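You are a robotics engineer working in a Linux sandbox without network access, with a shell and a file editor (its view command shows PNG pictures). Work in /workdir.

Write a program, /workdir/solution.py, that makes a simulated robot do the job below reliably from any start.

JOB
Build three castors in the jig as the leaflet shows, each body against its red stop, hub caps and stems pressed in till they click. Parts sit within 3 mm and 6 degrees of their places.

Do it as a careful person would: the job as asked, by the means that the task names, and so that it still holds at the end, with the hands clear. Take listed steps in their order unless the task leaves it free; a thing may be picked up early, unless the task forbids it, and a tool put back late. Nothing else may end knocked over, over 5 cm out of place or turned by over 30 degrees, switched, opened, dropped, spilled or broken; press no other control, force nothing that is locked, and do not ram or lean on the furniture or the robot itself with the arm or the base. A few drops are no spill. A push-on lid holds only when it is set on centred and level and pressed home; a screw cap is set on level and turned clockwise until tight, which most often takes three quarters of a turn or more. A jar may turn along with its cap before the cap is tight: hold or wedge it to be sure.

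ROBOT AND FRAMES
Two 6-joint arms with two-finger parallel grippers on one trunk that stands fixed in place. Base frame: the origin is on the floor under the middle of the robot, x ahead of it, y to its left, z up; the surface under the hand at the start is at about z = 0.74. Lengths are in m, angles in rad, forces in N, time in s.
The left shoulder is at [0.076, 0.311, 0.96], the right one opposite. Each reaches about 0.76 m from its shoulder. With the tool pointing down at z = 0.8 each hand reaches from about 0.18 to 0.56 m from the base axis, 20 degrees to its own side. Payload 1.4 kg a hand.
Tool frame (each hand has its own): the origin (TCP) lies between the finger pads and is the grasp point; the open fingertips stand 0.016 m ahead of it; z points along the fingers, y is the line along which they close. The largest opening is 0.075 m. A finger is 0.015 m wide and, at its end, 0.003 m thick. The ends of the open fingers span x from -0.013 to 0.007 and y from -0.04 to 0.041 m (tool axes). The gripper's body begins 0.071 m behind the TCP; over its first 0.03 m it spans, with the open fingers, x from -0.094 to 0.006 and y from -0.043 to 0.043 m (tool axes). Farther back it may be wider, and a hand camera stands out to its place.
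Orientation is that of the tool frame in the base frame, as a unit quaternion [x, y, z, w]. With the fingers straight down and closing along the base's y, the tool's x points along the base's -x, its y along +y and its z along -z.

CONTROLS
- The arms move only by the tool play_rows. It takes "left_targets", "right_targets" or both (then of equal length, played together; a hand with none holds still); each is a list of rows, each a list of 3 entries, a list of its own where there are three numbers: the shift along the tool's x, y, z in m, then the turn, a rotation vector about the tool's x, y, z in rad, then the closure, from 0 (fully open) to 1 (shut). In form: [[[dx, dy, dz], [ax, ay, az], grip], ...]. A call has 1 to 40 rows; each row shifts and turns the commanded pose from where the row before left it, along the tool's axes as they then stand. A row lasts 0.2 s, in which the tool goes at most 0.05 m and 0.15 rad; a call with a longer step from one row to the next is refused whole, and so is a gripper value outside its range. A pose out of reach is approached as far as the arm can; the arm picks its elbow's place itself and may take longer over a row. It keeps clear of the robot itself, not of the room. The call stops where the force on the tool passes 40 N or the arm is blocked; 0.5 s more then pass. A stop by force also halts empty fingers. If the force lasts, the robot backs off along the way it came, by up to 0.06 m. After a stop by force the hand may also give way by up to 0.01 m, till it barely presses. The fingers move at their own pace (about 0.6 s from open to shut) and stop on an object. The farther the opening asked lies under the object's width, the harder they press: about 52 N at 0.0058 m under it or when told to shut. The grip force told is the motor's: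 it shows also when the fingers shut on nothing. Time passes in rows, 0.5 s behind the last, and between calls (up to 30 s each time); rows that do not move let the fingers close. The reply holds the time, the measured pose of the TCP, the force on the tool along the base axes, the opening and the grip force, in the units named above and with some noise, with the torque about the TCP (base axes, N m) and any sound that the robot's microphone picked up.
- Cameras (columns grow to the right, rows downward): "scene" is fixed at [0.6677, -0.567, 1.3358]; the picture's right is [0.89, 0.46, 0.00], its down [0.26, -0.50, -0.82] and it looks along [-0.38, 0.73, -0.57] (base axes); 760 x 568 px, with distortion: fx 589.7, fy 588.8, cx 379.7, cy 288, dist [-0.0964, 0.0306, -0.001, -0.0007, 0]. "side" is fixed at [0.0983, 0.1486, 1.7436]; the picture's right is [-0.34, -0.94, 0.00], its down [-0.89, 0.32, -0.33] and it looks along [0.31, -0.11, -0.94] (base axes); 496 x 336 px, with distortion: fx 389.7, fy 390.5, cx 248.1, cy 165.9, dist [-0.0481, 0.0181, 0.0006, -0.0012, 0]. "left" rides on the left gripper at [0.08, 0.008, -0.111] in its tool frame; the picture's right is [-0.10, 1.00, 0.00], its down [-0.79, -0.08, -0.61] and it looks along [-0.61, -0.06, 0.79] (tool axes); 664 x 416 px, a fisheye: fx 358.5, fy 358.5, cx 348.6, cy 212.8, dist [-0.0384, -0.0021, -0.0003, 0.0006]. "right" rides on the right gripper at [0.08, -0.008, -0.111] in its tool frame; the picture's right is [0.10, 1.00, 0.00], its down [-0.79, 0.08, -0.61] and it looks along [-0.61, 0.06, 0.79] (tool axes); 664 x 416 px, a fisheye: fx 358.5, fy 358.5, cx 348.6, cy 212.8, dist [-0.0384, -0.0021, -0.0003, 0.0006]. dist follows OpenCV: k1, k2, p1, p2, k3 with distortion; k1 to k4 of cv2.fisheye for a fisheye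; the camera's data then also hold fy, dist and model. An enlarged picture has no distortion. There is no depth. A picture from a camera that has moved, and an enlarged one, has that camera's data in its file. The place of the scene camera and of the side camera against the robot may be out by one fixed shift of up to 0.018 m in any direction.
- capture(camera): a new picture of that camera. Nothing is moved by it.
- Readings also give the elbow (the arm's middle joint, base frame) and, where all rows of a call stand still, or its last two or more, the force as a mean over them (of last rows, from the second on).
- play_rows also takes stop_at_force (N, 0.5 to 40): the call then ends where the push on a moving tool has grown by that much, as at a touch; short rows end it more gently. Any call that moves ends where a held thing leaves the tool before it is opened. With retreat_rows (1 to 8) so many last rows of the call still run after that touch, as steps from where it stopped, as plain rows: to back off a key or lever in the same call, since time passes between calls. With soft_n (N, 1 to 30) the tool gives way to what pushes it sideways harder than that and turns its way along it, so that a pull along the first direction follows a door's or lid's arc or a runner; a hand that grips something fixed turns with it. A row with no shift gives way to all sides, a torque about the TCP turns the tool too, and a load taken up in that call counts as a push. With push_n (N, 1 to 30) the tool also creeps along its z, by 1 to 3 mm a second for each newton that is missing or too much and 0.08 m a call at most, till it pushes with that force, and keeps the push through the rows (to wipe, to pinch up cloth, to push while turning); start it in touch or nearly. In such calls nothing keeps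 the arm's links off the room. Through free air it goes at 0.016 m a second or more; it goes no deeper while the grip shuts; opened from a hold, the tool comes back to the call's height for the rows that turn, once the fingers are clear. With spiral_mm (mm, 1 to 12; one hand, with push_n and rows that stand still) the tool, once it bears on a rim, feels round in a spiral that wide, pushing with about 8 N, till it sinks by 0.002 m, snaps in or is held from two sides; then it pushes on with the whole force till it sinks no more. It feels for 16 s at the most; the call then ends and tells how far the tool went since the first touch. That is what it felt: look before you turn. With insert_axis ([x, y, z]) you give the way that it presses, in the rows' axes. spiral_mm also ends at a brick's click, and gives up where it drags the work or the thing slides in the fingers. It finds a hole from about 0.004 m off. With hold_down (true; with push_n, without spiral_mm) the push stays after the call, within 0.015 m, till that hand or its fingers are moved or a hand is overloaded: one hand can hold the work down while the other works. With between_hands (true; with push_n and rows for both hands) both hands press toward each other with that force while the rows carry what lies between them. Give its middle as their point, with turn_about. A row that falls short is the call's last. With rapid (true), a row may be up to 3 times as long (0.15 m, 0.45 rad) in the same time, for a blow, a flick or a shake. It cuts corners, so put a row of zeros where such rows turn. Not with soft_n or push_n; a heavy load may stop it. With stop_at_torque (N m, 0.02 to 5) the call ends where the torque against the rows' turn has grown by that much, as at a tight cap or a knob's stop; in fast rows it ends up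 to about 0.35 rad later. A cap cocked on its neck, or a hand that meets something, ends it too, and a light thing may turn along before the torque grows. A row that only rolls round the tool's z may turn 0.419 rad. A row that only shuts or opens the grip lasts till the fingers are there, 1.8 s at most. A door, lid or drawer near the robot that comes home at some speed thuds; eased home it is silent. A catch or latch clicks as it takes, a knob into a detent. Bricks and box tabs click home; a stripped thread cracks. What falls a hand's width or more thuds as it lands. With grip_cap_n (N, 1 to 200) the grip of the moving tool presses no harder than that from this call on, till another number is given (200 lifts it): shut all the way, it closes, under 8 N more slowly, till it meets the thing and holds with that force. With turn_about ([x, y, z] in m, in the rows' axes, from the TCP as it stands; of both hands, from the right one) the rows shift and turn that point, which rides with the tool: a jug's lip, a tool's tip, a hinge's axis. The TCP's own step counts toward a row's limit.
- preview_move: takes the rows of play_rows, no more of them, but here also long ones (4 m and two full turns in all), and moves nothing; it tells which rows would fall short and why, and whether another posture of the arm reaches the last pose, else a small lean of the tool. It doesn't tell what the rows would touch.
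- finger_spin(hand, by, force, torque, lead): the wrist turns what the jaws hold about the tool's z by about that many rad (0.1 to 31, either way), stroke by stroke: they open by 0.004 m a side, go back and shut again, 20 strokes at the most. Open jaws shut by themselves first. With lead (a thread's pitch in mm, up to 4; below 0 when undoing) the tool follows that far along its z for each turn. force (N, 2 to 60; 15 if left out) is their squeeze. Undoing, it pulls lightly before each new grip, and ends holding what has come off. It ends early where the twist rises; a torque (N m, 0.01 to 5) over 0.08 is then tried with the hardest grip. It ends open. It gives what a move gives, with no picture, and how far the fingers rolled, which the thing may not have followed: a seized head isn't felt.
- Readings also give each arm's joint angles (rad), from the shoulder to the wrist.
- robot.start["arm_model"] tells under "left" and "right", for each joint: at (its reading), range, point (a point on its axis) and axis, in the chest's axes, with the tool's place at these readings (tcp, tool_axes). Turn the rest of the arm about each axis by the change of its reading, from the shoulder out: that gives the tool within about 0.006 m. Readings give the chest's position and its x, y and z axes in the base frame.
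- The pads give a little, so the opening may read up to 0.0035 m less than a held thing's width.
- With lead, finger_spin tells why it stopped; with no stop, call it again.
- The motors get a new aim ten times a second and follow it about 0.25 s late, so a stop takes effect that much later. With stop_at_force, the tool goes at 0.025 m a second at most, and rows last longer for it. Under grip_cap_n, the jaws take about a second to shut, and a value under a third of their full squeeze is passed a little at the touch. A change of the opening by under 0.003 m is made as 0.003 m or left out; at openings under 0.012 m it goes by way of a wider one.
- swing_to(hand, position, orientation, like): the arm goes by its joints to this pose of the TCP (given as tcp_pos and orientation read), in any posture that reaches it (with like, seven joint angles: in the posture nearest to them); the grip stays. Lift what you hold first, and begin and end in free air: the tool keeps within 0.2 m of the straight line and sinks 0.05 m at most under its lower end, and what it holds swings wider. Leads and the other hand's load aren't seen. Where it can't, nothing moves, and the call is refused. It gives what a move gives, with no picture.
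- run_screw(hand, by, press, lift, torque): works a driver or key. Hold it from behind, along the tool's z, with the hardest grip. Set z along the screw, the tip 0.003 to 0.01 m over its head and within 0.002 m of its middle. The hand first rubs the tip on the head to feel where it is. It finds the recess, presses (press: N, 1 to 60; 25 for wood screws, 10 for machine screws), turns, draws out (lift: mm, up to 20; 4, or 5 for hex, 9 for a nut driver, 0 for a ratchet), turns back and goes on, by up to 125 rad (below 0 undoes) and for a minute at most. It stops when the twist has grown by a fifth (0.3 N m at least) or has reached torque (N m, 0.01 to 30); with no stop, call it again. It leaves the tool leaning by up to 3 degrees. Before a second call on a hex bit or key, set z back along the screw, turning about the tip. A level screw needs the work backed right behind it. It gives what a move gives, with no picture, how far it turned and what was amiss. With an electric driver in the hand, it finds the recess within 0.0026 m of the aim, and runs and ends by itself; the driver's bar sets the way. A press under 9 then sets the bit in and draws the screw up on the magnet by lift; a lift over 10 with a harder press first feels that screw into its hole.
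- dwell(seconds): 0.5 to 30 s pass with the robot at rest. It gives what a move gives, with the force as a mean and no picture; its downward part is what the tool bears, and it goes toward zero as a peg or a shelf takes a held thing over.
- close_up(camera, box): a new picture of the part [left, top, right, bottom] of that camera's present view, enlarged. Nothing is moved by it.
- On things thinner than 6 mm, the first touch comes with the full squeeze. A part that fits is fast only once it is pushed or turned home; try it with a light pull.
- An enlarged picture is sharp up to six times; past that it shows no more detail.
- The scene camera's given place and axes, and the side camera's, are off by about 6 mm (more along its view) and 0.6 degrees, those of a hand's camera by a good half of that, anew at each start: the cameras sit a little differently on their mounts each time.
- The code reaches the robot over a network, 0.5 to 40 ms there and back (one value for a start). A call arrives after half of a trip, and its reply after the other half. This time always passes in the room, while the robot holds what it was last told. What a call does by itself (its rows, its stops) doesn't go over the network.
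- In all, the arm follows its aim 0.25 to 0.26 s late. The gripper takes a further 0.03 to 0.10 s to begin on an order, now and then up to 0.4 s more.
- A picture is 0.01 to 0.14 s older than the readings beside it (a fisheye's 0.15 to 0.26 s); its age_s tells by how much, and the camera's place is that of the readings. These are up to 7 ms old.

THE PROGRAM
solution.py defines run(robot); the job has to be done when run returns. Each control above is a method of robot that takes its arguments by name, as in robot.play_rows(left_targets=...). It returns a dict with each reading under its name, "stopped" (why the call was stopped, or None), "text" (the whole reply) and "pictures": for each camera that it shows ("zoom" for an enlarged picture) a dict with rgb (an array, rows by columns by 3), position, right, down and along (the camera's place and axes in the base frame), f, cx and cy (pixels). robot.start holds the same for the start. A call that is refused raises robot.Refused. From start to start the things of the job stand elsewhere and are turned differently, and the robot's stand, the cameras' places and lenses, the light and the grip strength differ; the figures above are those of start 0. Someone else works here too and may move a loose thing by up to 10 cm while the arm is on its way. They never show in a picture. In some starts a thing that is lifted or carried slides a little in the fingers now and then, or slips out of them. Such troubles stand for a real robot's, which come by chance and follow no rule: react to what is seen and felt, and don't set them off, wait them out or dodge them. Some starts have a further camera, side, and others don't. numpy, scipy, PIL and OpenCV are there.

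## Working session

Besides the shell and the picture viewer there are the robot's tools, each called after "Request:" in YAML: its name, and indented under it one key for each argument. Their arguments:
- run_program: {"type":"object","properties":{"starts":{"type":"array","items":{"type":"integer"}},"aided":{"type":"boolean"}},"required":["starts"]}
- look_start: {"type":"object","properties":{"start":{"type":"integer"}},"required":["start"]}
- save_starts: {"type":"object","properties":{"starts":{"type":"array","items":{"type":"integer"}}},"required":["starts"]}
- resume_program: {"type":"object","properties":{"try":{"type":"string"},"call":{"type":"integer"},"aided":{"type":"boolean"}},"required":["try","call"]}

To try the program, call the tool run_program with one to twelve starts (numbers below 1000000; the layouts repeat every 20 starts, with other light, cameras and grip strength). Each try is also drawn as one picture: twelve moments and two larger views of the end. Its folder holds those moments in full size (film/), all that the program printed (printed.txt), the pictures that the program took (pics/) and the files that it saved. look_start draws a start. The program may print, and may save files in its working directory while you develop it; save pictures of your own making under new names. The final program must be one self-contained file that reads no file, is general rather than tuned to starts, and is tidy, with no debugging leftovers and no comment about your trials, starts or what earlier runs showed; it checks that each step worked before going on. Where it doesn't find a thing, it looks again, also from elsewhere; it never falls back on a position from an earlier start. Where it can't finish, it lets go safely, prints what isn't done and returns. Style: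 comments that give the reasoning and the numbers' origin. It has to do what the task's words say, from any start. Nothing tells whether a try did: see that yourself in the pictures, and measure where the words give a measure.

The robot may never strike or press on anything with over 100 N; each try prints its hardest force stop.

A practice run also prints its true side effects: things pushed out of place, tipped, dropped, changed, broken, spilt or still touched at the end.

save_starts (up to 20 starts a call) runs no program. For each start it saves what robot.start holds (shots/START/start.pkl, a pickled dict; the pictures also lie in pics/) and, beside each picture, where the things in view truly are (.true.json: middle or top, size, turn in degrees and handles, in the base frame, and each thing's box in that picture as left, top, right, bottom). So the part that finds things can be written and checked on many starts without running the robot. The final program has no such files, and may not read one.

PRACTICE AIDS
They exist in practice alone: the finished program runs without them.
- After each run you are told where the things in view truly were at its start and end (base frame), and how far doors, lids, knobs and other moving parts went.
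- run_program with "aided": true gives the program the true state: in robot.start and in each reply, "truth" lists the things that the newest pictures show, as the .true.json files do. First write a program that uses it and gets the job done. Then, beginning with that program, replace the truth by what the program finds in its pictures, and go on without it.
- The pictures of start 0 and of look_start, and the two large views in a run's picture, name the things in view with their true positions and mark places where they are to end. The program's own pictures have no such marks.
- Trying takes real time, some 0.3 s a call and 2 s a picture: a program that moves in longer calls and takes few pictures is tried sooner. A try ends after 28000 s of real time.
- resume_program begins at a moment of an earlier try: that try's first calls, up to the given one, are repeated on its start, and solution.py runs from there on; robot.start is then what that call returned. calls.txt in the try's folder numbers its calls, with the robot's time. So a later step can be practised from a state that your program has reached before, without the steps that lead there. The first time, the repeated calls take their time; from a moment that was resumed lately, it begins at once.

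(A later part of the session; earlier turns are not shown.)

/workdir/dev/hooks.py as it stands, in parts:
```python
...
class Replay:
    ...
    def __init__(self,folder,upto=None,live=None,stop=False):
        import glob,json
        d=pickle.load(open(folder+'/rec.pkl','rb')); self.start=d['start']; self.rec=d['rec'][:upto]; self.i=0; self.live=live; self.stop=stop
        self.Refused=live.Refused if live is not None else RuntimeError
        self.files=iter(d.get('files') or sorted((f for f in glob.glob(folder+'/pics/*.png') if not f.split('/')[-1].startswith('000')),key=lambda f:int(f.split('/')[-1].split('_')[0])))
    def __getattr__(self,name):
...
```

Request:
run_program:
  starts: [209,210,211,212,213,214,215,216,217,218,219,220]

```text
start 209: the program ran to its end; ended at 1090 s after 662 calls; force stops 0; side effects: none; picture: runs/053_start209/film.png
truly, at the start (base frame, m): castor axle middle [0.287, -0.12, 0.78], turned -79.0 degrees; castor wheel middle [0.314, 0.45, 0.757], turned -90.0 degrees; castor wheel middle [0.296, 0.341, 0.757], turned 24.0 degrees; castor body middle [0.324, -0.027, 0.758], turned -90.0 degrees; castor axle middle [0.535, -0.122, 0.78], turned -147.0 degrees; castor wheel middle [0.394, 0.45, 0.757], turned -90.0 degrees; castor wheel middle [0.394, 0.37, 0.757], turned -90.0 degrees; castor body middle [0.414, -0.027, 0.758], turned -90.0 degrees; castor axle middle [0.59, -0.056, 0.78], turned -65.0 degrees; castor wheel middle [0.474, 0.45, 0.757], turned -90.0 degrees; castor wheel middle [0.474, 0.37, 0.757], turned -90.0 degrees; castor body middle [0.504, -0.027, 0.758], turned -90.0 degrees; hub cap middle [0.564, 0.225, 0.755], turned -90.0 degrees; castor stem middle [0.556,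 0.441, 0.766], turned -90.0 degrees; hub cap middle [0.564, 0.165, 0.755], turned -90.0 degrees; castor stem middle [0.556, 0.386, 0.766], turned -90.0 degrees
truly, at the end (base frame, m): castor axle middle [0.435, 0.091, 0.79], turned -43.0 degrees; castor wheel middle [0.435, 0.271, 0.77], turned -163.0 degrees; castor wheel middle [0.435, 0.271, 0.806], turned -9.0 degrees; castor body middle [0.425, 0.264, 0.788], turned -89.0 degrees; castor axle middle [0.435, 0.181, 0.79], turned -125.0 degrees; castor wheel middle [0.435, 0.181, 0.77], turned -177.0 degrees; castor wheel middle [0.434, 0.091, 0.77], turned -163.0 degrees; castor body middle [0.425, 0.083, 0.788], turned -90.0 degrees; castor axle middle [0.435, 0.271, 0.79], turned -31.0 degrees; castor wheel middle [0.435, 0.181, 0.805], turned -110.0 degrees; castor wheel middle [0.435, 0.09, 0.805], turned -126.0 degrees; castor body middle [0.425, 0.174, 0.788], turned -90.0 degrees; hub cap middle [0.435, 0.091, 0.821], turned -102.0 degrees; castor stem middle [0.392, 0.158, 0.788], turned -90.0 degrees; hub cap middle [0.435, 0.181, 0.821], turned -90.0 degrees; castor stem middle [0.392, 0.248, 0.788], turned -89.0 degrees

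start 210: the program ran to its end; ended at 982 s after 612 calls; force stops 0; side effects: none; picture: runs/053_start210/film.png
truly, at the start (base frame, m): castor axle middle [0.338, 0.02, 0.78], turned -82.0 degrees; castor wheel middle [0.33, 0.445, 0.757], turned -63.0 degrees; castor wheel middle [0.35, 0.335, 0.757], turned -90.0 degrees; castor body middle [0.36, -0.062, 0.758], turned -90.0 degrees; castor axle middle [0.314, -0.154, 0.78], turned -69.0 degrees; castor wheel middle [0.43, 0.415, 0.757], turned -90.0 degrees; castor wheel middle [0.43, 0.335, 0.757], turned -90.0 degrees; castor body middle [0.45, -0.062, 0.758], turned -90.0 degrees; castor axle middle [0.366, -0.158, 0.78], turned 132.0 degrees; castor wheel middle [0.51, 0.415, 0.757], turned -90.0 degrees; castor wheel middle [0.51, 0.335, 0.757], turned -90.0 degrees; castor body middle [0.54, -0.062, 0.758], turned -90.0 degrees; hub cap middle [0.6, 0.19, 0.755], turned -90.0 degrees; castor stem middle [0.592, 0.406, 0.766], turned -90.0 degrees; hub cap middle [0.6, 0.13, 0.755], turned -90.0 degrees; castor stem middle [0.592, 0.351, 0.766], turned -90.0 degrees
truly, at the end (base frame, m): castor axle middle [0.47, 0.055, 0.79], turned -68.0 degrees; castor wheel middle [0.47, 0.235, 0.77], turned -146.0 degrees; castor wheel middle [0.47, 0.145, 0.806], turned -114.0 degrees; castor body middle [0.46, 0.138, 0.788], turned -90.0 degrees; castor axle middle [0.47, 0.145, 0.79], turned -33.0 degrees; castor wheel middle [0.47, 0.145, 0.77], turned -161.0 degrees; castor wheel middle [0.469, 0.055, 0.77], turned -149.0 degrees; castor body middle [0.459, 0.048, 0.788], turned -90.0 degrees; castor wheel middle [0.47, 0.235, 0.805], turned -113.0 degrees; castor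 wheel middle [0.47, 0.055, 0.805], turned -125.0 degrees; castor body middle [0.46, 0.228, 0.788], turned -91.0 degrees; hub cap middle [0.47, 0.055, 0.821], turned -79.0 degrees; castor stem middle [0.427, 0.212, 0.788], turned -91.0 degrees; hub cap middle [0.47, 0.145, 0.821], turned -55.0 degrees; castor stem middle [0.426, 0.032, 0.788], turned -90.0 degrees; hub cap middle [0.47, 0.235, 0.821], turned -43.0 degrees

start 211: the program ran to its end; ended at 987 s after 605 calls; force stops 0; side effects: none; picture: runs/053_start211/film.png
truly, at the start (base frame, m): castor axle middle [0.266, 0.017, 0.78], turned -14.0 degrees; castor wheel middle [0.314, 0.45, 0.757], turned -90.0 degrees; castor wheel middle [0.334, 0.323, 0.757], turned -144.0 degrees; castor body middle [0.324, -0.027, 0.758], turned -90.0 degrees; castor axle middle [0.532, -0.105, 0.78], turned -162.0 degrees; castor wheel middle [0.617, 0.479, 0.757], turned 11.0 degrees; castor wheel middle [0.394, 0.37, 0.757], turned -90.0 degrees; castor body middle [0.414, -0.027, 0.758], turned -90.0 degrees; castor axle middle [0.281, 0.061, 0.78], turned -155.0 degrees; castor wheel middle [0.502, 0.472, 0.757], turned 140.0 degrees; castor wheel middle [0.474, 0.37, 0.757], turned -90.0 degrees; castor body middle [0.504, -0.027, 0.758], turned -90.0 degrees; hub cap middle [0.564, 0.225, 0.755], turned -90.0 degrees; castor stem middle [0.556, 0.441, 0.766], turned -90.0 degrees; hub cap middle [0.564, 0.165, 0.755], turned -90.0 degrees; castor stem middle [0.556, 0.386, 0.766], turned -90.0 degrees
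truly, at the end (base frame, m): castor axle middle [0.435, 0.091, 0.79], turned 24.0 degrees; castor wheel middle [0.434, 0.18, 0.77], turned -174.0 degrees; castor wheel middle [0.435, 0.271, 0.77], turned 156.0 degrees; castor body middle [0.425, 0.264, 0.788], turned -91.0 degrees; castor axle middle [0.435, 0.271, 0.79], turned -124.0 degrees; castor wheel middle [0.435, 0.271, 0.805], turned -13.0 degrees; castor wheel middle [0.434, 0.091, 0.77], turned -162.0 degrees; castor body middle [0.425, 0.084, 0.788], turned -90.0 degrees; castor axle middle [0.435, 0.18, 0.79], turned -118.0 degrees; castor wheel middle [0.435, 0.18, 0.805], turned 103.0 degrees; castor wheel middle [0.434, 0.091, 0.805], turned -126.0 degrees; castor body middle [0.425, 0.173, 0.788], turned -91.0 degrees; hub cap middle [0.435, 0.091, 0.821], turned -100.0 degrees; castor stem middle [0.392, 0.249, 0.788], turned -91.0 degrees; hub cap middle [0.435, 0.18, 0.821], turned -90.0 degrees; castor stem middle [0.391, 0.068, 0.788], turned -90.0 degrees

start 212: the program ran to its end; ended at 1167 s after 717 calls; force stops 0; side effects: none; picture: runs/053_start212/film.png
truly, at the start (base frame, m): castor axle middle [0.333, -0.132, 0.78], turned 136.0 degrees; castor wheel middle [0.35, 0.415, 0.757], turned -90.0 degrees; castor wheel middle [0.35, 0.335, 0.757], turned -90.0 degrees; castor body middle [0.36, -0.062, 0.758], turned -90.0 degrees; castor axle middle [0.549, -0.165, 0.78], turned 152.0 degrees; castor wheel middle [0.43, 0.415, 0.757], turned -90.0 degrees; castor wheel middle [0.43, 0.335, 0.757], turned -90.0 degrees; castor body middle [0.45, -0.062, 0.758], turned -90.0 degrees; castor axle middle [0.342, 0.019, 0.78], turned 72.0 degrees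; castor wheel middle [0.51, 0.415, 0.757], turned -90.0 degrees; castor wheel middle [0.51, 0.335, 0.757], turned -90.0 degrees; castor body middle [0.54, -0.062, 0.758], turned -90.0 degrees; hub cap middle [0.6, 0.19, 0.755], turned -90.0 degrees; castor stem middle [0.592, 0.406, 0.766], turned -90.0 degrees; hub cap middle [0.6, 0.13, 0.755], turned -90.0 degrees; castor stem middle [0.592, 0.351, 0.766], turned -90.0 degrees
truly, at the end (base frame, m): castor axle middle [0.47, 0.145, 0.79], turned -179.0 degrees; castor wheel middle [0.47, 0.235, 0.77], turned -162.0 degrees; castor wheel middle [0.471, 0.235, 0.805], turned -112.0 degrees; castor body middle [0.46, 0.228, 0.788], turned -91.0 degrees; castor axle middle [0.47, 0.235, 0.79], turned -173.0 degrees; castor wheel middle [0.47, 0.145, 0.77], turned -154.0 degrees; castor wheel middle [0.47, 0.056, 0.77], turned -152.0 degrees; castor body middle [0.459, 0.049, 0.788], turned -90.0 degrees; castor axle middle [0.47, 0.056, 0.79], turned 84.0 degrees; castor wheel middle [0.47, 0.145, 0.805], turned -129.0 degrees; castor wheel middle [0.469, 0.056, 0.805], turned -125.0 degrees; castor body middle [0.46, 0.138, 0.788], turned -90.0 degrees; hub cap middle [0.47, 0.056, 0.821], turned -80.0 degrees; castor stem middle [0.427, 0.213, 0.788], turned -91.0 degrees; hub cap middle [0.47, 0.145, 0.82], turned -47.0 degrees; castor stem middle [0.426, 0.123, 0.788], turned -90.0 degrees

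start 213: the program ran to its end; ended at 1064 s after 642 calls; force stops 0; side effects: none; picture: runs/053_start213/film.png
truly, at the start (base frame, m): castor axle middle [0.367, -0.158, 0.78], turned 176.0 degrees; castor wheel middle [0.323, 0.424, 0.757], turned 6.0 degrees; castor wheel middle [0.25, 0.336, 0.757], turned 136.0 degrees; castor body middle [0.289, -0.062, 0.758], turned -90.0 degrees; castor axle middle [0.517, -0.165, 0.78], turned 151.0 degrees; castor wheel middle [0.615, 0.436, 0.757], turned -5.0 degrees; castor wheel middle [0.359, 0.335, 0.757], turned -90.0 degrees; castor body middle [0.379, -0.062, 0.758], turned -90.0 degrees; castor axle middle [0.569, -0.096, 0.78], turned -107.0 degrees; castor wheel middle [0.439, 0.415, 0.757], turned -90.0 degrees; castor wheel middle [0.439, 0.335, 0.757], turned -90.0 degrees; castor body middle [0.469, -0.062, 0.758], turned -90.0 degrees; hub cap middle [0.529, 0.19, 0.755], turned -90.0 degrees; castor stem middle [0.521, 0.406, 0.766], turned -90.0 degrees; hub cap middle [0.529, 0.13, 0.755], turned -90.0 degrees; castor stem middle [0.521, 0.351, 0.766], turned -90.0 degrees
truly, at the end (base frame, m): castor axle middle [0.399, 0.055, 0.79], turned -158.0 degrees; castor wheel middle [0.399, 0.055, 0.805], turned -55.0 degrees; castor wheel middle [0.399, 0.146, 0.806], turned 56.0 degrees; castor body middle [0.39, 0.228, 0.788], turned -91.0 degrees; castor axle middle [0.399, 0.145, 0.79], turned -173.0 degrees; castor wheel middle [0.4, 0.235, 0.805], turned -29.0 degrees; castor wheel middle [0.399, 0.235, 0.77], turned -150.0 degrees; castor body middle [0.389, 0.048, 0.788], turned -91.0 degrees; castor axle middle [0.4, 0.235, 0.79], turned -71.0 degrees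; castor wheel middle [0.399, 0.145, 0.77], turned -162.0 degrees; castor wheel middle [0.399, 0.055, 0.77], turned -148.0 degrees; castor body middle [0.389, 0.138, 0.788], turned -90.0 degrees; hub cap middle [0.399, 0.055, 0.821], turned -114.0 degrees; castor stem middle [0.356, 0.033, 0.788], turned -91.0 degrees; hub cap middle [0.399, 0.145, 0.821], turned -89.0 degrees; castor stem middle [0.356, 0.122, 0.788], turned -90.0 degrees

start 214: the program ran to its end; ended at 1093 s after 616 calls; force stops 0; side effects: none; picture: runs/053_start214/film.png
truly, at the start (base frame, m): castor axle middle [0.708, 0.016, 0.78], turned 8.0 degrees; castor wheel middle [0.362, 0.496, 0.757], turned 10.0 degrees; castor wheel middle [0.211, 0.184, 0.757], turned -45.0 degrees; castor body middle [0.498, -0.09, 0.758], turned -45.0 degrees; castor axle middle [0.362, -0.033, 0.78], turned 124.0 degrees; castor wheel middle [0.211, 0.297, 0.757], turned -45.0 degrees; castor wheel middle [0.267, 0.241, 0.757], turned -45.0 degrees; castor body middle [0.562, -0.026, 0.758], turned -45.0 degrees; castor axle middle [0.513, -0.181, 0.78], turned -17.0 degrees; castor wheel middle [0.267, 0.354, 0.757], turned -45.0 degrees; castor wheel middle [0.324, 0.297, 0.757], turned -45.0 degrees; castor body middle [0.626, 0.038, 0.758], turned -45.0 degrees; hub cap middle [0.49, 0.258, 0.755], turned -45.0 degrees; castor stem middle [0.332, 0.405, 0.766], turned -45.0 degrees; hub cap middle [0.532, 0.216, 0.755], turned -45.0 degrees; castor stem middle [0.371, 0.366, 0.766], turned -45.0 degrees
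truly, at the end (base frame, m): castor axle middle [0.367, 0.199, 0.79], turned 21.0 degrees; castor wheel middle [0.492, 0.071, 0.77], turned -50.0 degrees; castor wheel middle [0.43, 0.134, 0.805], turned -142.0 degrees; castor body middle [0.49, 0.059, 0.788], turned -45.0 degrees; castor axle middle [0.493, 0.071, 0.79], turned 145.0 degrees; castor wheel middle [0.367, 0.198, 0.805], turned 1.0 degrees; castor wheel middle [0.366, 0.199, 0.77], turned -8.0 degrees; castor body middle [0.428, 0.122, 0.788], turned -45.0 degrees; castor axle middle [0.43, 0.134, 0.79], turned 17.0 degrees; castor wheel middle [0.493, 0.071, 0.805], turned -143.0 degrees; castor wheel middle [0.429, 0.134, 0.77], turned -57.0 degrees; castor body middle [0.364, 0.186, 0.788], turned -46.0 degrees; hub cap middle [0.493, 0.071, 0.821], turned -72.0 degrees; castor stem middle [0.416, 0.087, 0.788], turned -45.0 degrees; hub cap middle [0.43, 0.134, 0.821], turned -58.0 degrees; castor stem middle [0.478, 0.024, 0.788], turned -45.0 degrees

start 215: the program ran to its end; ended at 1153 s after 644 calls; force stops 0; side effects: none; picture: runs/053_start215/film.png
truly, at the start (base frame, m): castor axle middle [0.505, -0.132, 0.78], turned 106.0 degrees; castor wheel middle [0.279, 0.415, 0.757], turned -90.0 degrees; castor wheel middle [0.279, 0.335, 0.757], turned -90.0 degrees; castor body middle [0.289, -0.062, 0.758], turned -90.0 degrees; castor axle middle [0.308, -0.146, 0.78], turned -27.0 degrees; castor wheel middle [0.359, 0.415, 0.757], turned -90.0 degrees; castor wheel middle [0.359, 0.335, 0.757], turned -90.0 degrees; castor body middle [0.379, -0.062, 0.758], turned -90.0 degrees; castor axle middle [0.233, 0.03, 0.78], turned 174.0 degrees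; castor wheel middle [0.465, 0.447, 0.757], turned -144.0 degrees; castor wheel middle [0.439, 0.335, 0.757], turned -90.0 degrees; castor body middle [0.469, -0.062, 0.758], turned -90.0 degrees; hub cap middle [0.529, 0.19, 0.755], turned -90.0 degrees; castor stem middle [0.521, 0.406, 0.766], turned -90.0 degrees; hub cap middle [0.529, 0.13, 0.755], turned -90.0 degrees; castor stem middle [0.521, 0.351, 0.766], turned -90.0 degrees
truly, at the end (base frame, m): castor axle middle [0.4, 0.235, 0.79], turned 143.0 degrees; castor wheel middle [0.399, 0.145, 0.805], turned -171.0 degrees; castor wheel middle [0.399, 0.235, 0.805], turned -151.0 degrees; castor body middle [0.39, 0.228, 0.788], turned -91.0 degrees; castor axle middle [0.399, 0.055, 0.79], turned -1.0 degrees; castor wheel middle [0.399, 0.145, 0.77], turned -174.0 degrees; castor wheel middle [0.399, 0.235, 0.77], turned -149.0 degrees; castor body middle [0.389, 0.048, 0.788], turned -89.0 degrees; castor axle middle [0.4, 0.145, 0.79], turned -174.0 degrees; castor wheel middle [0.399, 0.055, 0.805], turned 156.0 degrees; castor wheel middle [0.399, 0.056, 0.77], turned -162.0 degrees; castor body middle [0.389, 0.138, 0.788], turned -90.0 degrees; hub cap middle [0.399, 0.055, 0.821], turned -113.0 degrees; castor stem middle [0.356, 0.212, 0.788], turned -91.0 degrees; hub cap middle [0.4, 0.145, 0.821], turned -91.0 degrees; castor stem middle [0.356, 0.122, 0.788], turned -90.0 degrees

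start 216: the program ran to its end; ended at 1156 s after 642 calls; force stops 0; side effects: none; picture: runs/053_start216/film.png
truly, at the start (base frame, m): castor axle middle [0.298, -0.139, 0.747], turned 3.0 degrees; castor wheel middle [0.279, 0.486, 0.757], turned -90.0 degrees; castor wheel middle [0.279, 0.406, 0.757], turned -90.0 degrees; castor body middle [0.289, 0.009, 0.758], turned -90.0 degrees; castor axle middle [0.523, -0.091, 0.78], turned -66.0 degrees; castor wheel middle [0.359, 0.486, 0.757], turned -90.0 degrees; castor wheel middle [0.359, 0.406, 0.757], turned -90.0 degrees; castor body middle [0.379, 0.009, 0.758], turned -90.0 degrees; castor axle middle [0.472, -0.086, 0.78], turned -151.0 degrees; castor wheel middle [0.439, 0.486, 0.757], turned -90.0 degrees; castor wheel middle [0.439, 0.406, 0.757], turned -90.0 degrees; castor body middle [0.469, 0.009, 0.758], turned -90.0 degrees; hub cap middle [0.529, 0.261, 0.755], turned -90.0 degrees; castor stem middle [0.521, 0.476, 0.766], turned -90.0 degrees; hub cap middle [0.529, 0.201, 0.755], turned -90.0 degrees; castor stem middle [0.521, 0.421, 0.766], turned -90.0 degrees
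truly, at the end (base frame, m): castor axle middle [0.4, 0.306, 0.79], turned 68.0 degrees; castor wheel middle [0.399, 0.306, 0.77], turned 174.0 degrees; castor wheel middle [0.4, 0.305, 0.805], turned -140.0 degrees; castor body middle [0.39, 0.299, 0.788], turned -91.0 degrees; castor axle middle [0.4, 0.216, 0.79], turned -44.0 degrees; castor wheel middle [0.399, 0.126, 0.77], turned 174.0 degrees; castor wheel middle [0.399, 0.216, 0.77], turned -162.0 degrees; castor body middle [0.39, 0.119, 0.788], turned -91.0 degrees; castor axle middle [0.399, 0.126, 0.79], turned -125.0 degrees; castor wheel middle [0.399, 0.216, 0.805], turned -126.0 degrees; castor wheel middle [0.4, 0.126, 0.805], turned -126.0 degrees; castor body middle [0.389, 0.209, 0.788], turned -90.0 degrees; hub cap middle [0.399, 0.126, 0.821], turned -112.0 degrees; castor stem middle [0.356, 0.283, 0.788], turned -91.0 degrees; hub cap middle [0.4, 0.216, 0.821], turned -89.0 degrees; castor stem middle [0.356, 0.193, 0.788], turned -90.0 degrees

start 217: the program ran to its end; ended at 1296 s after 740 calls; force stops 0; side effects: none; picture: runs/053_start217/film.png
truly, at the start (base frame, m): castor axle middle [0.236, -0.034, 0.78], turned 81.0 degrees; castor wheel middle [0.279, 0.486, 0.757], turned -90.0 degrees; castor wheel middle [0.279, 0.406, 0.757], turned -90.0 degrees; castor body middle [0.289, 0.009, 0.758], turned -90.0 degrees; castor axle middle [0.497, -0.138, 0.747], turned 161.0 degrees; castor wheel middle [0.359, 0.486, 0.757], turned -90.0 degrees; castor wheel middle [0.359, 0.406, 0.757], turned -90.0 degrees; castor body middle [0.379, 0.009, 0.758], turned -90.0 degrees; castor axle middle [0.257, -0.09, 0.78], turned 61.0 degrees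; castor wheel middle [0.439, 0.486, 0.757], turned -90.0 degrees; castor wheel middle [0.439, 0.406, 0.757], turned -90.0 degrees; castor body middle [0.469, 0.009, 0.758], turned -90.0 degrees; hub cap middle [0.529, 0.261, 0.755], turned -90.0 degrees; castor stem middle [0.521, 0.476, 0.766], turned -90.0 degrees; hub cap middle [0.529, 0.201, 0.755], turned -90.0 degrees; castor stem middle [0.521, 0.421, 0.766], turned -90.0 degrees
truly, at the end (base frame, m): castor axle middle [0.399, 0.216, 0.79], turned 128.0 degrees; castor wheel middle [0.399, 0.306, 0.77], turned -173.0 degrees; castor wheel middle [0.399, 0.306, 0.805], turned -139.0 degrees; castor body middle [0.389, 0.298, 0.788], turned -91.0 degrees; castor axle middle [0.399, 0.306, 0.79], turned -58.0 degrees; castor wheel middle [0.399, 0.126, 0.77], turned -172.0 degrees; castor wheel middle [0.399, 0.216, 0.77], turned -150.0 degrees; castor body middle [0.389, 0.12, 0.788], turned -90.0 degrees; castor axle middle [0.399, 0.126, 0.79], turned 99.0 degrees; castor wheel middle [0.399, 0.216, 0.805], turned -126.0 degrees; castor wheel middle [0.399, 0.127, 0.805], turned -124.0 degrees; castor body middle [0.389, 0.209, 0.788], turned -89.0 degrees; hub cap middle [0.399, 0.126, 0.821], turned -101.0 degrees; castor stem middle [0.356, 0.283, 0.788], turned -91.0 degrees; hub cap middle [0.399, 0.216, 0.821], turned -90.0 degrees; castor stem middle [0.356, 0.193, 0.788], turned -89.0 degrees

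start 218: the program ran to its end; ended at 1002 s after 601 calls; force stops 0; side effects: none; picture: runs/053_start218/film.png
truly, at the start (base frame, m): castor axle middle [0.271, 0.062, 0.78], turned -58.0 degrees; castor wheel middle [0.29, 0.453, 0.757], turned -135.0 degrees; castor wheel middle [0.302, 0.344, 0.757], turned 117.0 degrees; castor body middle [0.324, -0.027, 0.758], turned -90.0 degrees; castor axle middle [0.294, -0.117, 0.78], turned -113.0 degrees; castor wheel middle [0.394, 0.45, 0.757], turned -90.0 degrees; castor wheel middle [0.394, 0.37, 0.757], turned -90.0 degrees; castor body middle [0.414, -0.027, 0.758], turned -90.0 degrees; castor axle middle [0.585, -0.087, 0.78], turned 33.0 degrees; castor wheel middle [0.501, 0.484, 0.757], turned 64.0 degrees; castor wheel middle [0.474, 0.37, 0.757], turned -90.0 degrees; castor body middle [0.504, -0.027, 0.758], turned -90.0 degrees; hub cap middle [0.564, 0.225, 0.755], turned -90.0 degrees; castor stem middle [0.556, 0.441, 0.766], turned -90.0 degrees; hub cap middle [0.564, 0.165, 0.755], turned -90.0 degrees; castor stem middle [0.556, 0.386, 0.766], turned -90.0 degrees
truly, at the end (base frame, m): castor axle middle [0.435, 0.09, 0.79], turned -34.0 degrees; castor wheel middle [0.435, 0.27, 0.77], turned 129.0 degrees; castor wheel middle [0.435, 0.27, 0.805], turned 93.0 degrees; castor body middle [0.425, 0.263, 0.788], turned -90.0 degrees; castor axle middle [0.435, 0.181, 0.79], turned -61.0 degrees; castor wheel middle [0.435, 0.09, 0.77], turned -173.0 degrees; castor wheel middle [0.435, 0.181, 0.77], turned -150.0 degrees; castor body middle [0.425, 0.083, 0.788], turned -91.0 degrees; castor axle middle [0.435, 0.271, 0.79], turned 69.0 degrees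; castor wheel middle [0.435, 0.181, 0.805], turned 27.0 degrees; castor wheel middle [0.435, 0.09, 0.805], turned -127.0 degrees; castor body middle [0.425, 0.174, 0.788], turned -90.0 degrees; hub cap middle [0.435, 0.09, 0.821], turned -115.0 degrees; castor stem middle [0.392, 0.247, 0.788], turned -90.0 degrees; hub cap middle [0.435, 0.181, 0.821], turned -89.0 degrees; castor stem middle [0.392, 0.158, 0.788], turned -90.0 degrees

start 219: the program ran to its end; ended at 1145 s after 639 calls; force stops 0; side effects: none; picture: runs/053_start219/film.png
truly, at the start (base frame, m): castor axle middle [0.333, -0.025, 0.78], turned 33.0 degrees; castor wheel middle [0.265, 0.575, 0.757], turned 29.0 degrees; castor wheel middle [0.26, 0.423, 0.757], turned 155.0 degrees; castor body middle [0.289, 0.079, 0.758], turned -90.0 degrees; castor axle middle [0.294, -0.08, 0.747], turned 11.0 degrees; castor wheel middle [0.359, 0.556, 0.757], turned -90.0 degrees; castor wheel middle [0.359, 0.476, 0.757], turned -90.0 degrees; castor body middle [0.379, 0.079, 0.758], turned -90.0 degrees; castor axle middle [0.429, 0.006, 0.78], turned -90.0 degrees; castor wheel middle [0.439, 0.556, 0.757], turned -90.0 degrees; castor wheel middle [0.573, 0.59, 0.757], turned 65.0 degrees; castor body middle [0.469, 0.079, 0.758], turned -90.0 degrees; hub cap middle [0.529, 0.331, 0.755], turned -90.0 degrees; castor stem middle [0.521, 0.547, 0.766], turned -90.0 degrees; hub cap middle [0.529, 0.271, 0.755], turned -90.0 degrees; castor stem middle [0.521, 0.492, 0.766], turned -90.0 degrees
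truly, at the end (base frame, m): castor axle middle [0.399, 0.196, 0.79], turned 69.0 degrees; castor wheel middle [0.399, 0.287, 0.77], turned -81.0 degrees; castor wheel middle [0.399, 0.287, 0.806], turned 66.0 degrees; castor body middle [0.389, 0.37, 0.788], turned -91.0 degrees; castor axle middle [0.399, 0.377, 0.79], turned 101.0 degrees; castor wheel middle [0.399, 0.377, 0.77], turned -175.0 degrees; castor wheel middle [0.399, 0.197, 0.77], turned -162.0 degrees; castor body middle [0.389, 0.28, 0.788], turned -89.0 degrees; castor axle middle [0.399, 0.287, 0.79], turned -57.0 degrees; castor wheel middle [0.4, 0.196, 0.806], turned -150.0 degrees; castor wheel middle [0.399, 0.377, 0.805], turned 51.0 degrees; castor body middle [0.389, 0.189, 0.788], turned -90.0 degrees; hub cap middle [0.399, 0.196, 0.821], turned -114.0 degrees; castor stem middle [0.356, 0.355, 0.788], turned -91.0 degrees; hub cap middle [0.399, 0.287, 0.821], turned -91.0 degrees; castor stem middle [0.356, 0.263, 0.788], turned -89.0 degrees

start 220: the program ran to its end; ended at 1006 s after 634 calls; force stops 0; side effects: none; picture: runs/053_start220/film.png
truly, at the start (base frame, m): castor axle middle [0.306, 0.005, 0.78], turned -144.0 degrees; castor wheel middle [0.35, 0.415, 0.757], turned -90.0 degrees; castor wheel middle [0.35, 0.335, 0.757], turned -90.0 degrees; castor body middle [0.36, -0.062, 0.758], turned -90.0 degrees; castor axle middle [0.307, -0.147, 0.78], turned -175.0 degrees; castor wheel middle [0.43, 0.415, 0.757], turned -90.0 degrees; castor wheel middle [0.43, 0.335, 0.757], turned -90.0 degrees; castor body middle [0.45, -0.062, 0.758], turned -90.0 degrees; castor axle middle [0.528, -0.153, 0.78], turned -54.0 degrees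; castor wheel middle [0.51, 0.415, 0.757], turned -90.0 degrees; castor wheel middle [0.51, 0.335, 0.757], turned -90.0 degrees; castor body middle [0.54, -0.062, 0.758], turned -90.0 degrees; hub cap middle [0.6, 0.19, 0.755], turned -90.0 degrees; castor stem middle [0.592, 0.406, 0.766], turned -90.0 degrees; hub cap middle [0.6, 0.13, 0.755], turned -90.0 degrees; castor stem middle [0.592, 0.351, 0.766], turned -90.0 degrees
truly, at the end (base frame, m): castor axle middle [0.47, 0.055, 0.79], turned -135.0 degrees; castor wheel middle [0.47, 0.235, 0.77], turned -176.0 degrees; castor wheel middle [0.47, 0.146, 0.806], turned -125.0 degrees; castor body middle [0.46, 0.138, 0.788], turned -89.0 degrees; castor axle middle [0.47, 0.145, 0.79], turned -140.0 degrees; castor wheel middle [0.47, 0.146, 0.77], turned -162.0 degrees; castor wheel middle [0.469, 0.055, 0.77], turned -151.0 degrees; castor body middle [0.46, 0.048, 0.788], turned -89.0 degrees; castor axle middle [0.47, 0.235, 0.79], turned -17.0 degrees; castor wheel middle [0.471, 0.235, 0.805], turned -114.0 degrees; castor wheel middle [0.47, 0.055, 0.805], turned -127.0 degrees; castor body middle [0.46, 0.228, 0.788], turned -91.0 degrees; hub cap middle [0.47, 0.055, 0.821], turned -68.0 degrees; castor stem middle [0.427, 0.213, 0.788], turned -91.0 degrees; hub cap middle [0.47, 0.145, 0.821], turned -54.0 degrees; castor stem middle [0.427, 0.122, 0.788], turned -89.0 degrees
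```

```bash
cd /workdir; cmp solution.py runs/053_start209/solution.py && echo same; ls runs/053_start212 runs/053_start212/film; ls runs/053_start212/pics | tail -5; cat runs/053_*/printed.txt | head; cut -d' ' -f4- runs/053_*/calls.txt | sort | uniq -c; for d in runs/053_* runs/052_*; do echo $d swing_to at: $(grep swing_to $d/calls.txt | cut -d' ' -f1); done
```

```text
same
runs/053_start212:
calls.txt
film
film.png
pics
printed.txt
solution.py

runs/053_start212/film:
00_0s.png
01_39s.png
02_85s.png
03_134s.png
04_201s.png
05_282s.png
06_358s.png
07_502s.png
08_700s.png
09_867s.png
10_1017s.png
11_1167s.png
768_zoom.png
770_left.json
770_left.png
771_zoom.json
771_zoom.png
   1013 capture
   2303 close_up
   4410 play_rows
     28 swing_to
runs/053_start209 swing_to at: 1 3
runs/053_start210 swing_to at: 1 3
runs/053_start211 swing_to at: 1 3
runs/053_start212 swing_to at: 1 3 334
runs/053_start213 swing_to at: 1 3 443
runs/053_start214 swing_to at: 1 3 466 523
runs/053_start215 swing_to at: 1 3
runs/053_start216 swing_to at: 1 3
runs/053_start217 swing_to at: 1 3
runs/053_start218 swing_to at: 1 3
runs/053_start219 swing_to at: 1 3
runs/053_start220 swing_to at: 1 3
runs/052_start178 swing_to at: 1 3
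runs/052_start179 swing_to at: 1 3
runs/052_start180 swing_to at: 1 3
runs/052_start181 swing_to at: 1 3
runs/052_start182 swing_to at: 1 3 203
runs/052_start183 swing_to at: 1 3 531
runs/052_start184 swing_to at: 1 3 260
runs/052_start185 swing_to at: 1 3 561
runs/052_start186 swing_to at: 1 3
runs/052_start187 swing_to at: 1 3
runs/052_start188 swing_to at: 1 3
runs/052_start194 swing_to at: 1 3
```

```bash
cd /workdir; cat > fin.py <<'EOF'
import glob,cv2,numpy as np
def pics(d):
    files=sorted((f for f in glob.glob(d+'/pics/*.png') if not f.split('/')[-1].startswith('000')),key=lambda f:int(f.split('/')[-1].split('_')[0]))
    calls=[int(l.split()[0]) for l in open(d+'/calls.txt') if l.split()[-1] in('capture','close_up')]
    assert len(files)==len(calls),(d,len(files),len(calls))
    return list(zip(calls,files))
def tile(f,label,w,h):
    im=cv2.imread(f); s=min(w/im.shape[1],h/im.shape[0]); im=cv2.resize(im,None,fx=s,fy=s,interpolation=cv2.INTER_AREA)
    o=np.zeros((h,w,3),np.uint8); o[:im.shape[0],:im.shape[1]]=im[:h,:w]; cv2.putText(o,label,(3,14),0,.5,(0,255,255),1); return o
def grid(t,c): return np.vstack([np.hstack(t[i:i+c]) for i in range(0,len(t),c)])
t=[]
for d in sorted(glob.glob('runs/053_*')):
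    c,f=[p for p in pics(d) if 'zoom' not in p[1]][-1]; t.append(tile(f,d[-3:],500,314))
cv2.imwrite('tmp/ends.png',grid(t,3))
t=[]
for s,k in((212,334),(213,443),(214,466),(214,523)):
    P=pics('runs/053_start%d'%s)
    for c,f in [p for p in P if p[0]<k][-1:]+[p for p in P if p[0]>k][:4]: t.append(tile(f,'%d %d'%(s,c),340,240))
cv2.imwrite('tmp/slips.png',grid(t,5))
EOF
python3 fin.py
```

```text
(no output)
```

View /workdir/tmp/ends.png

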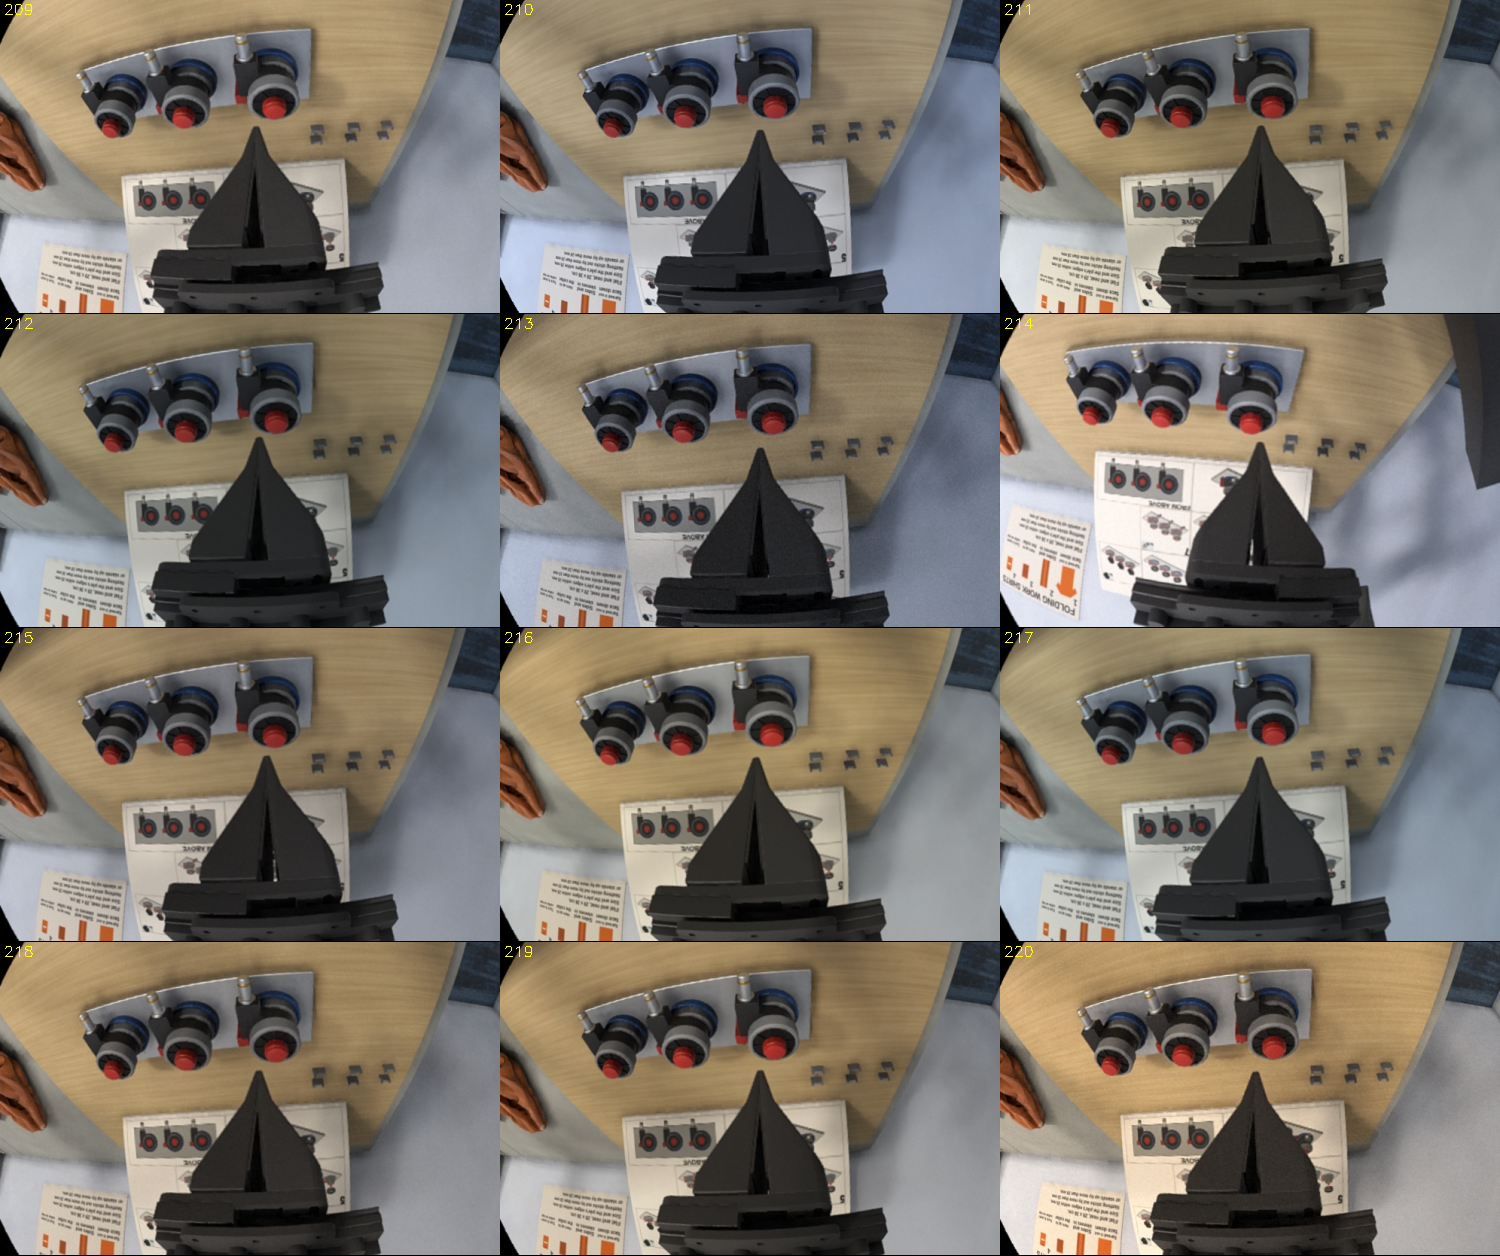

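View /workdir/tmp/slips.png

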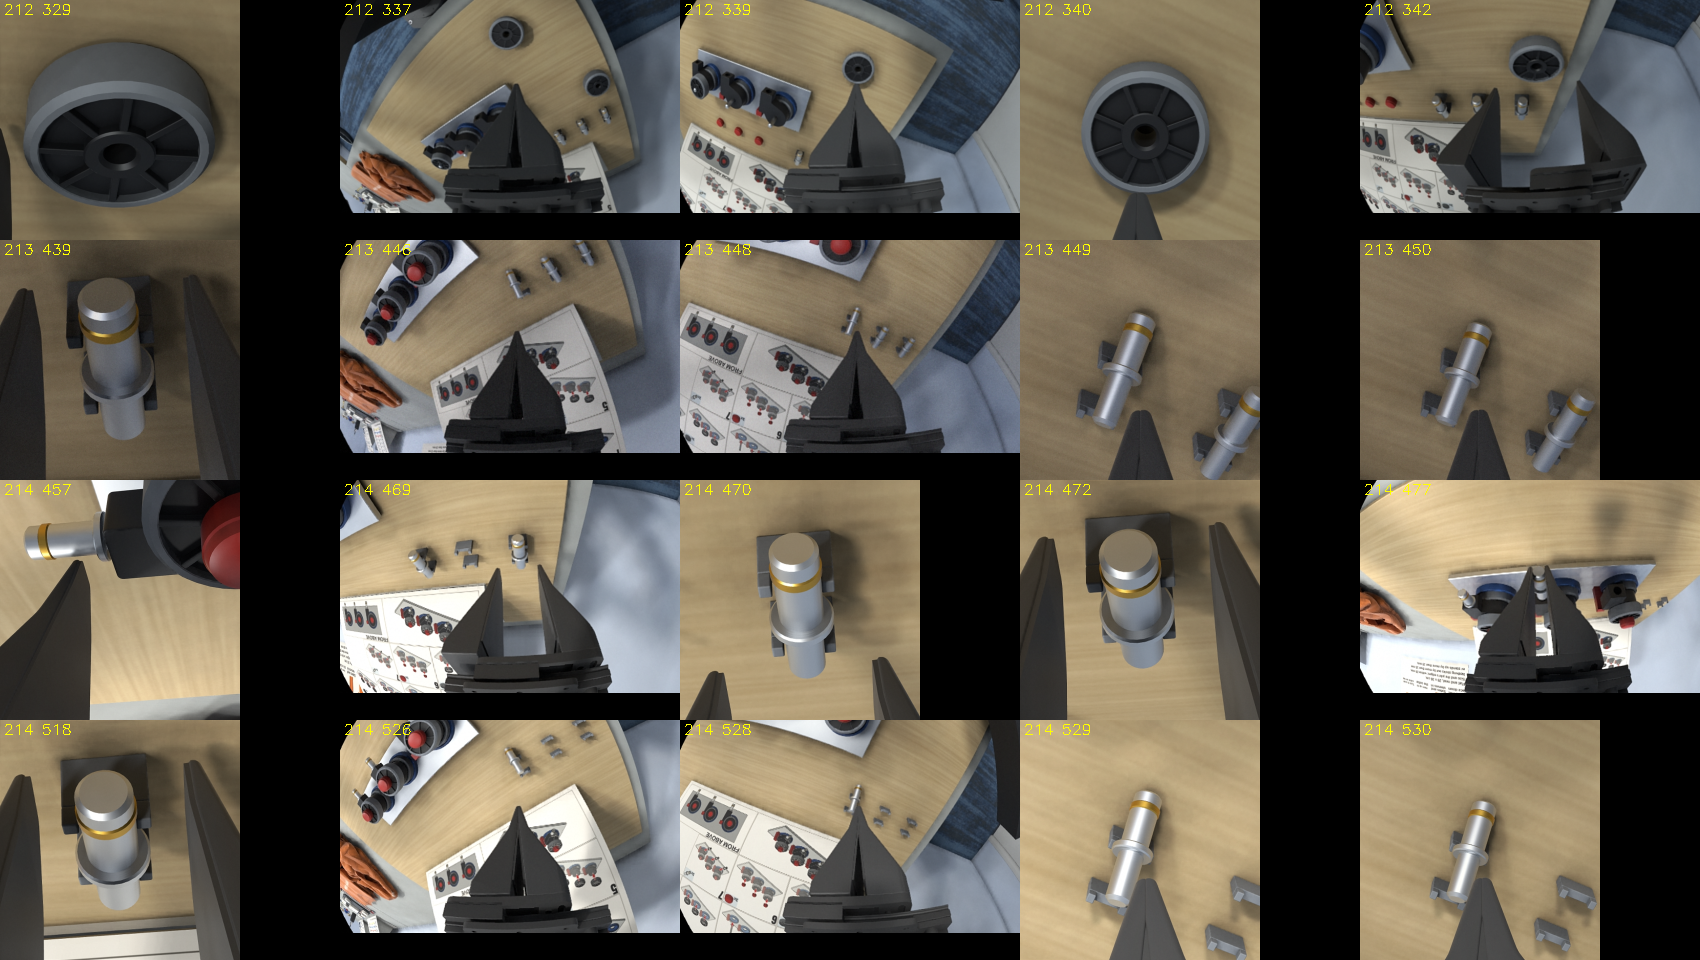

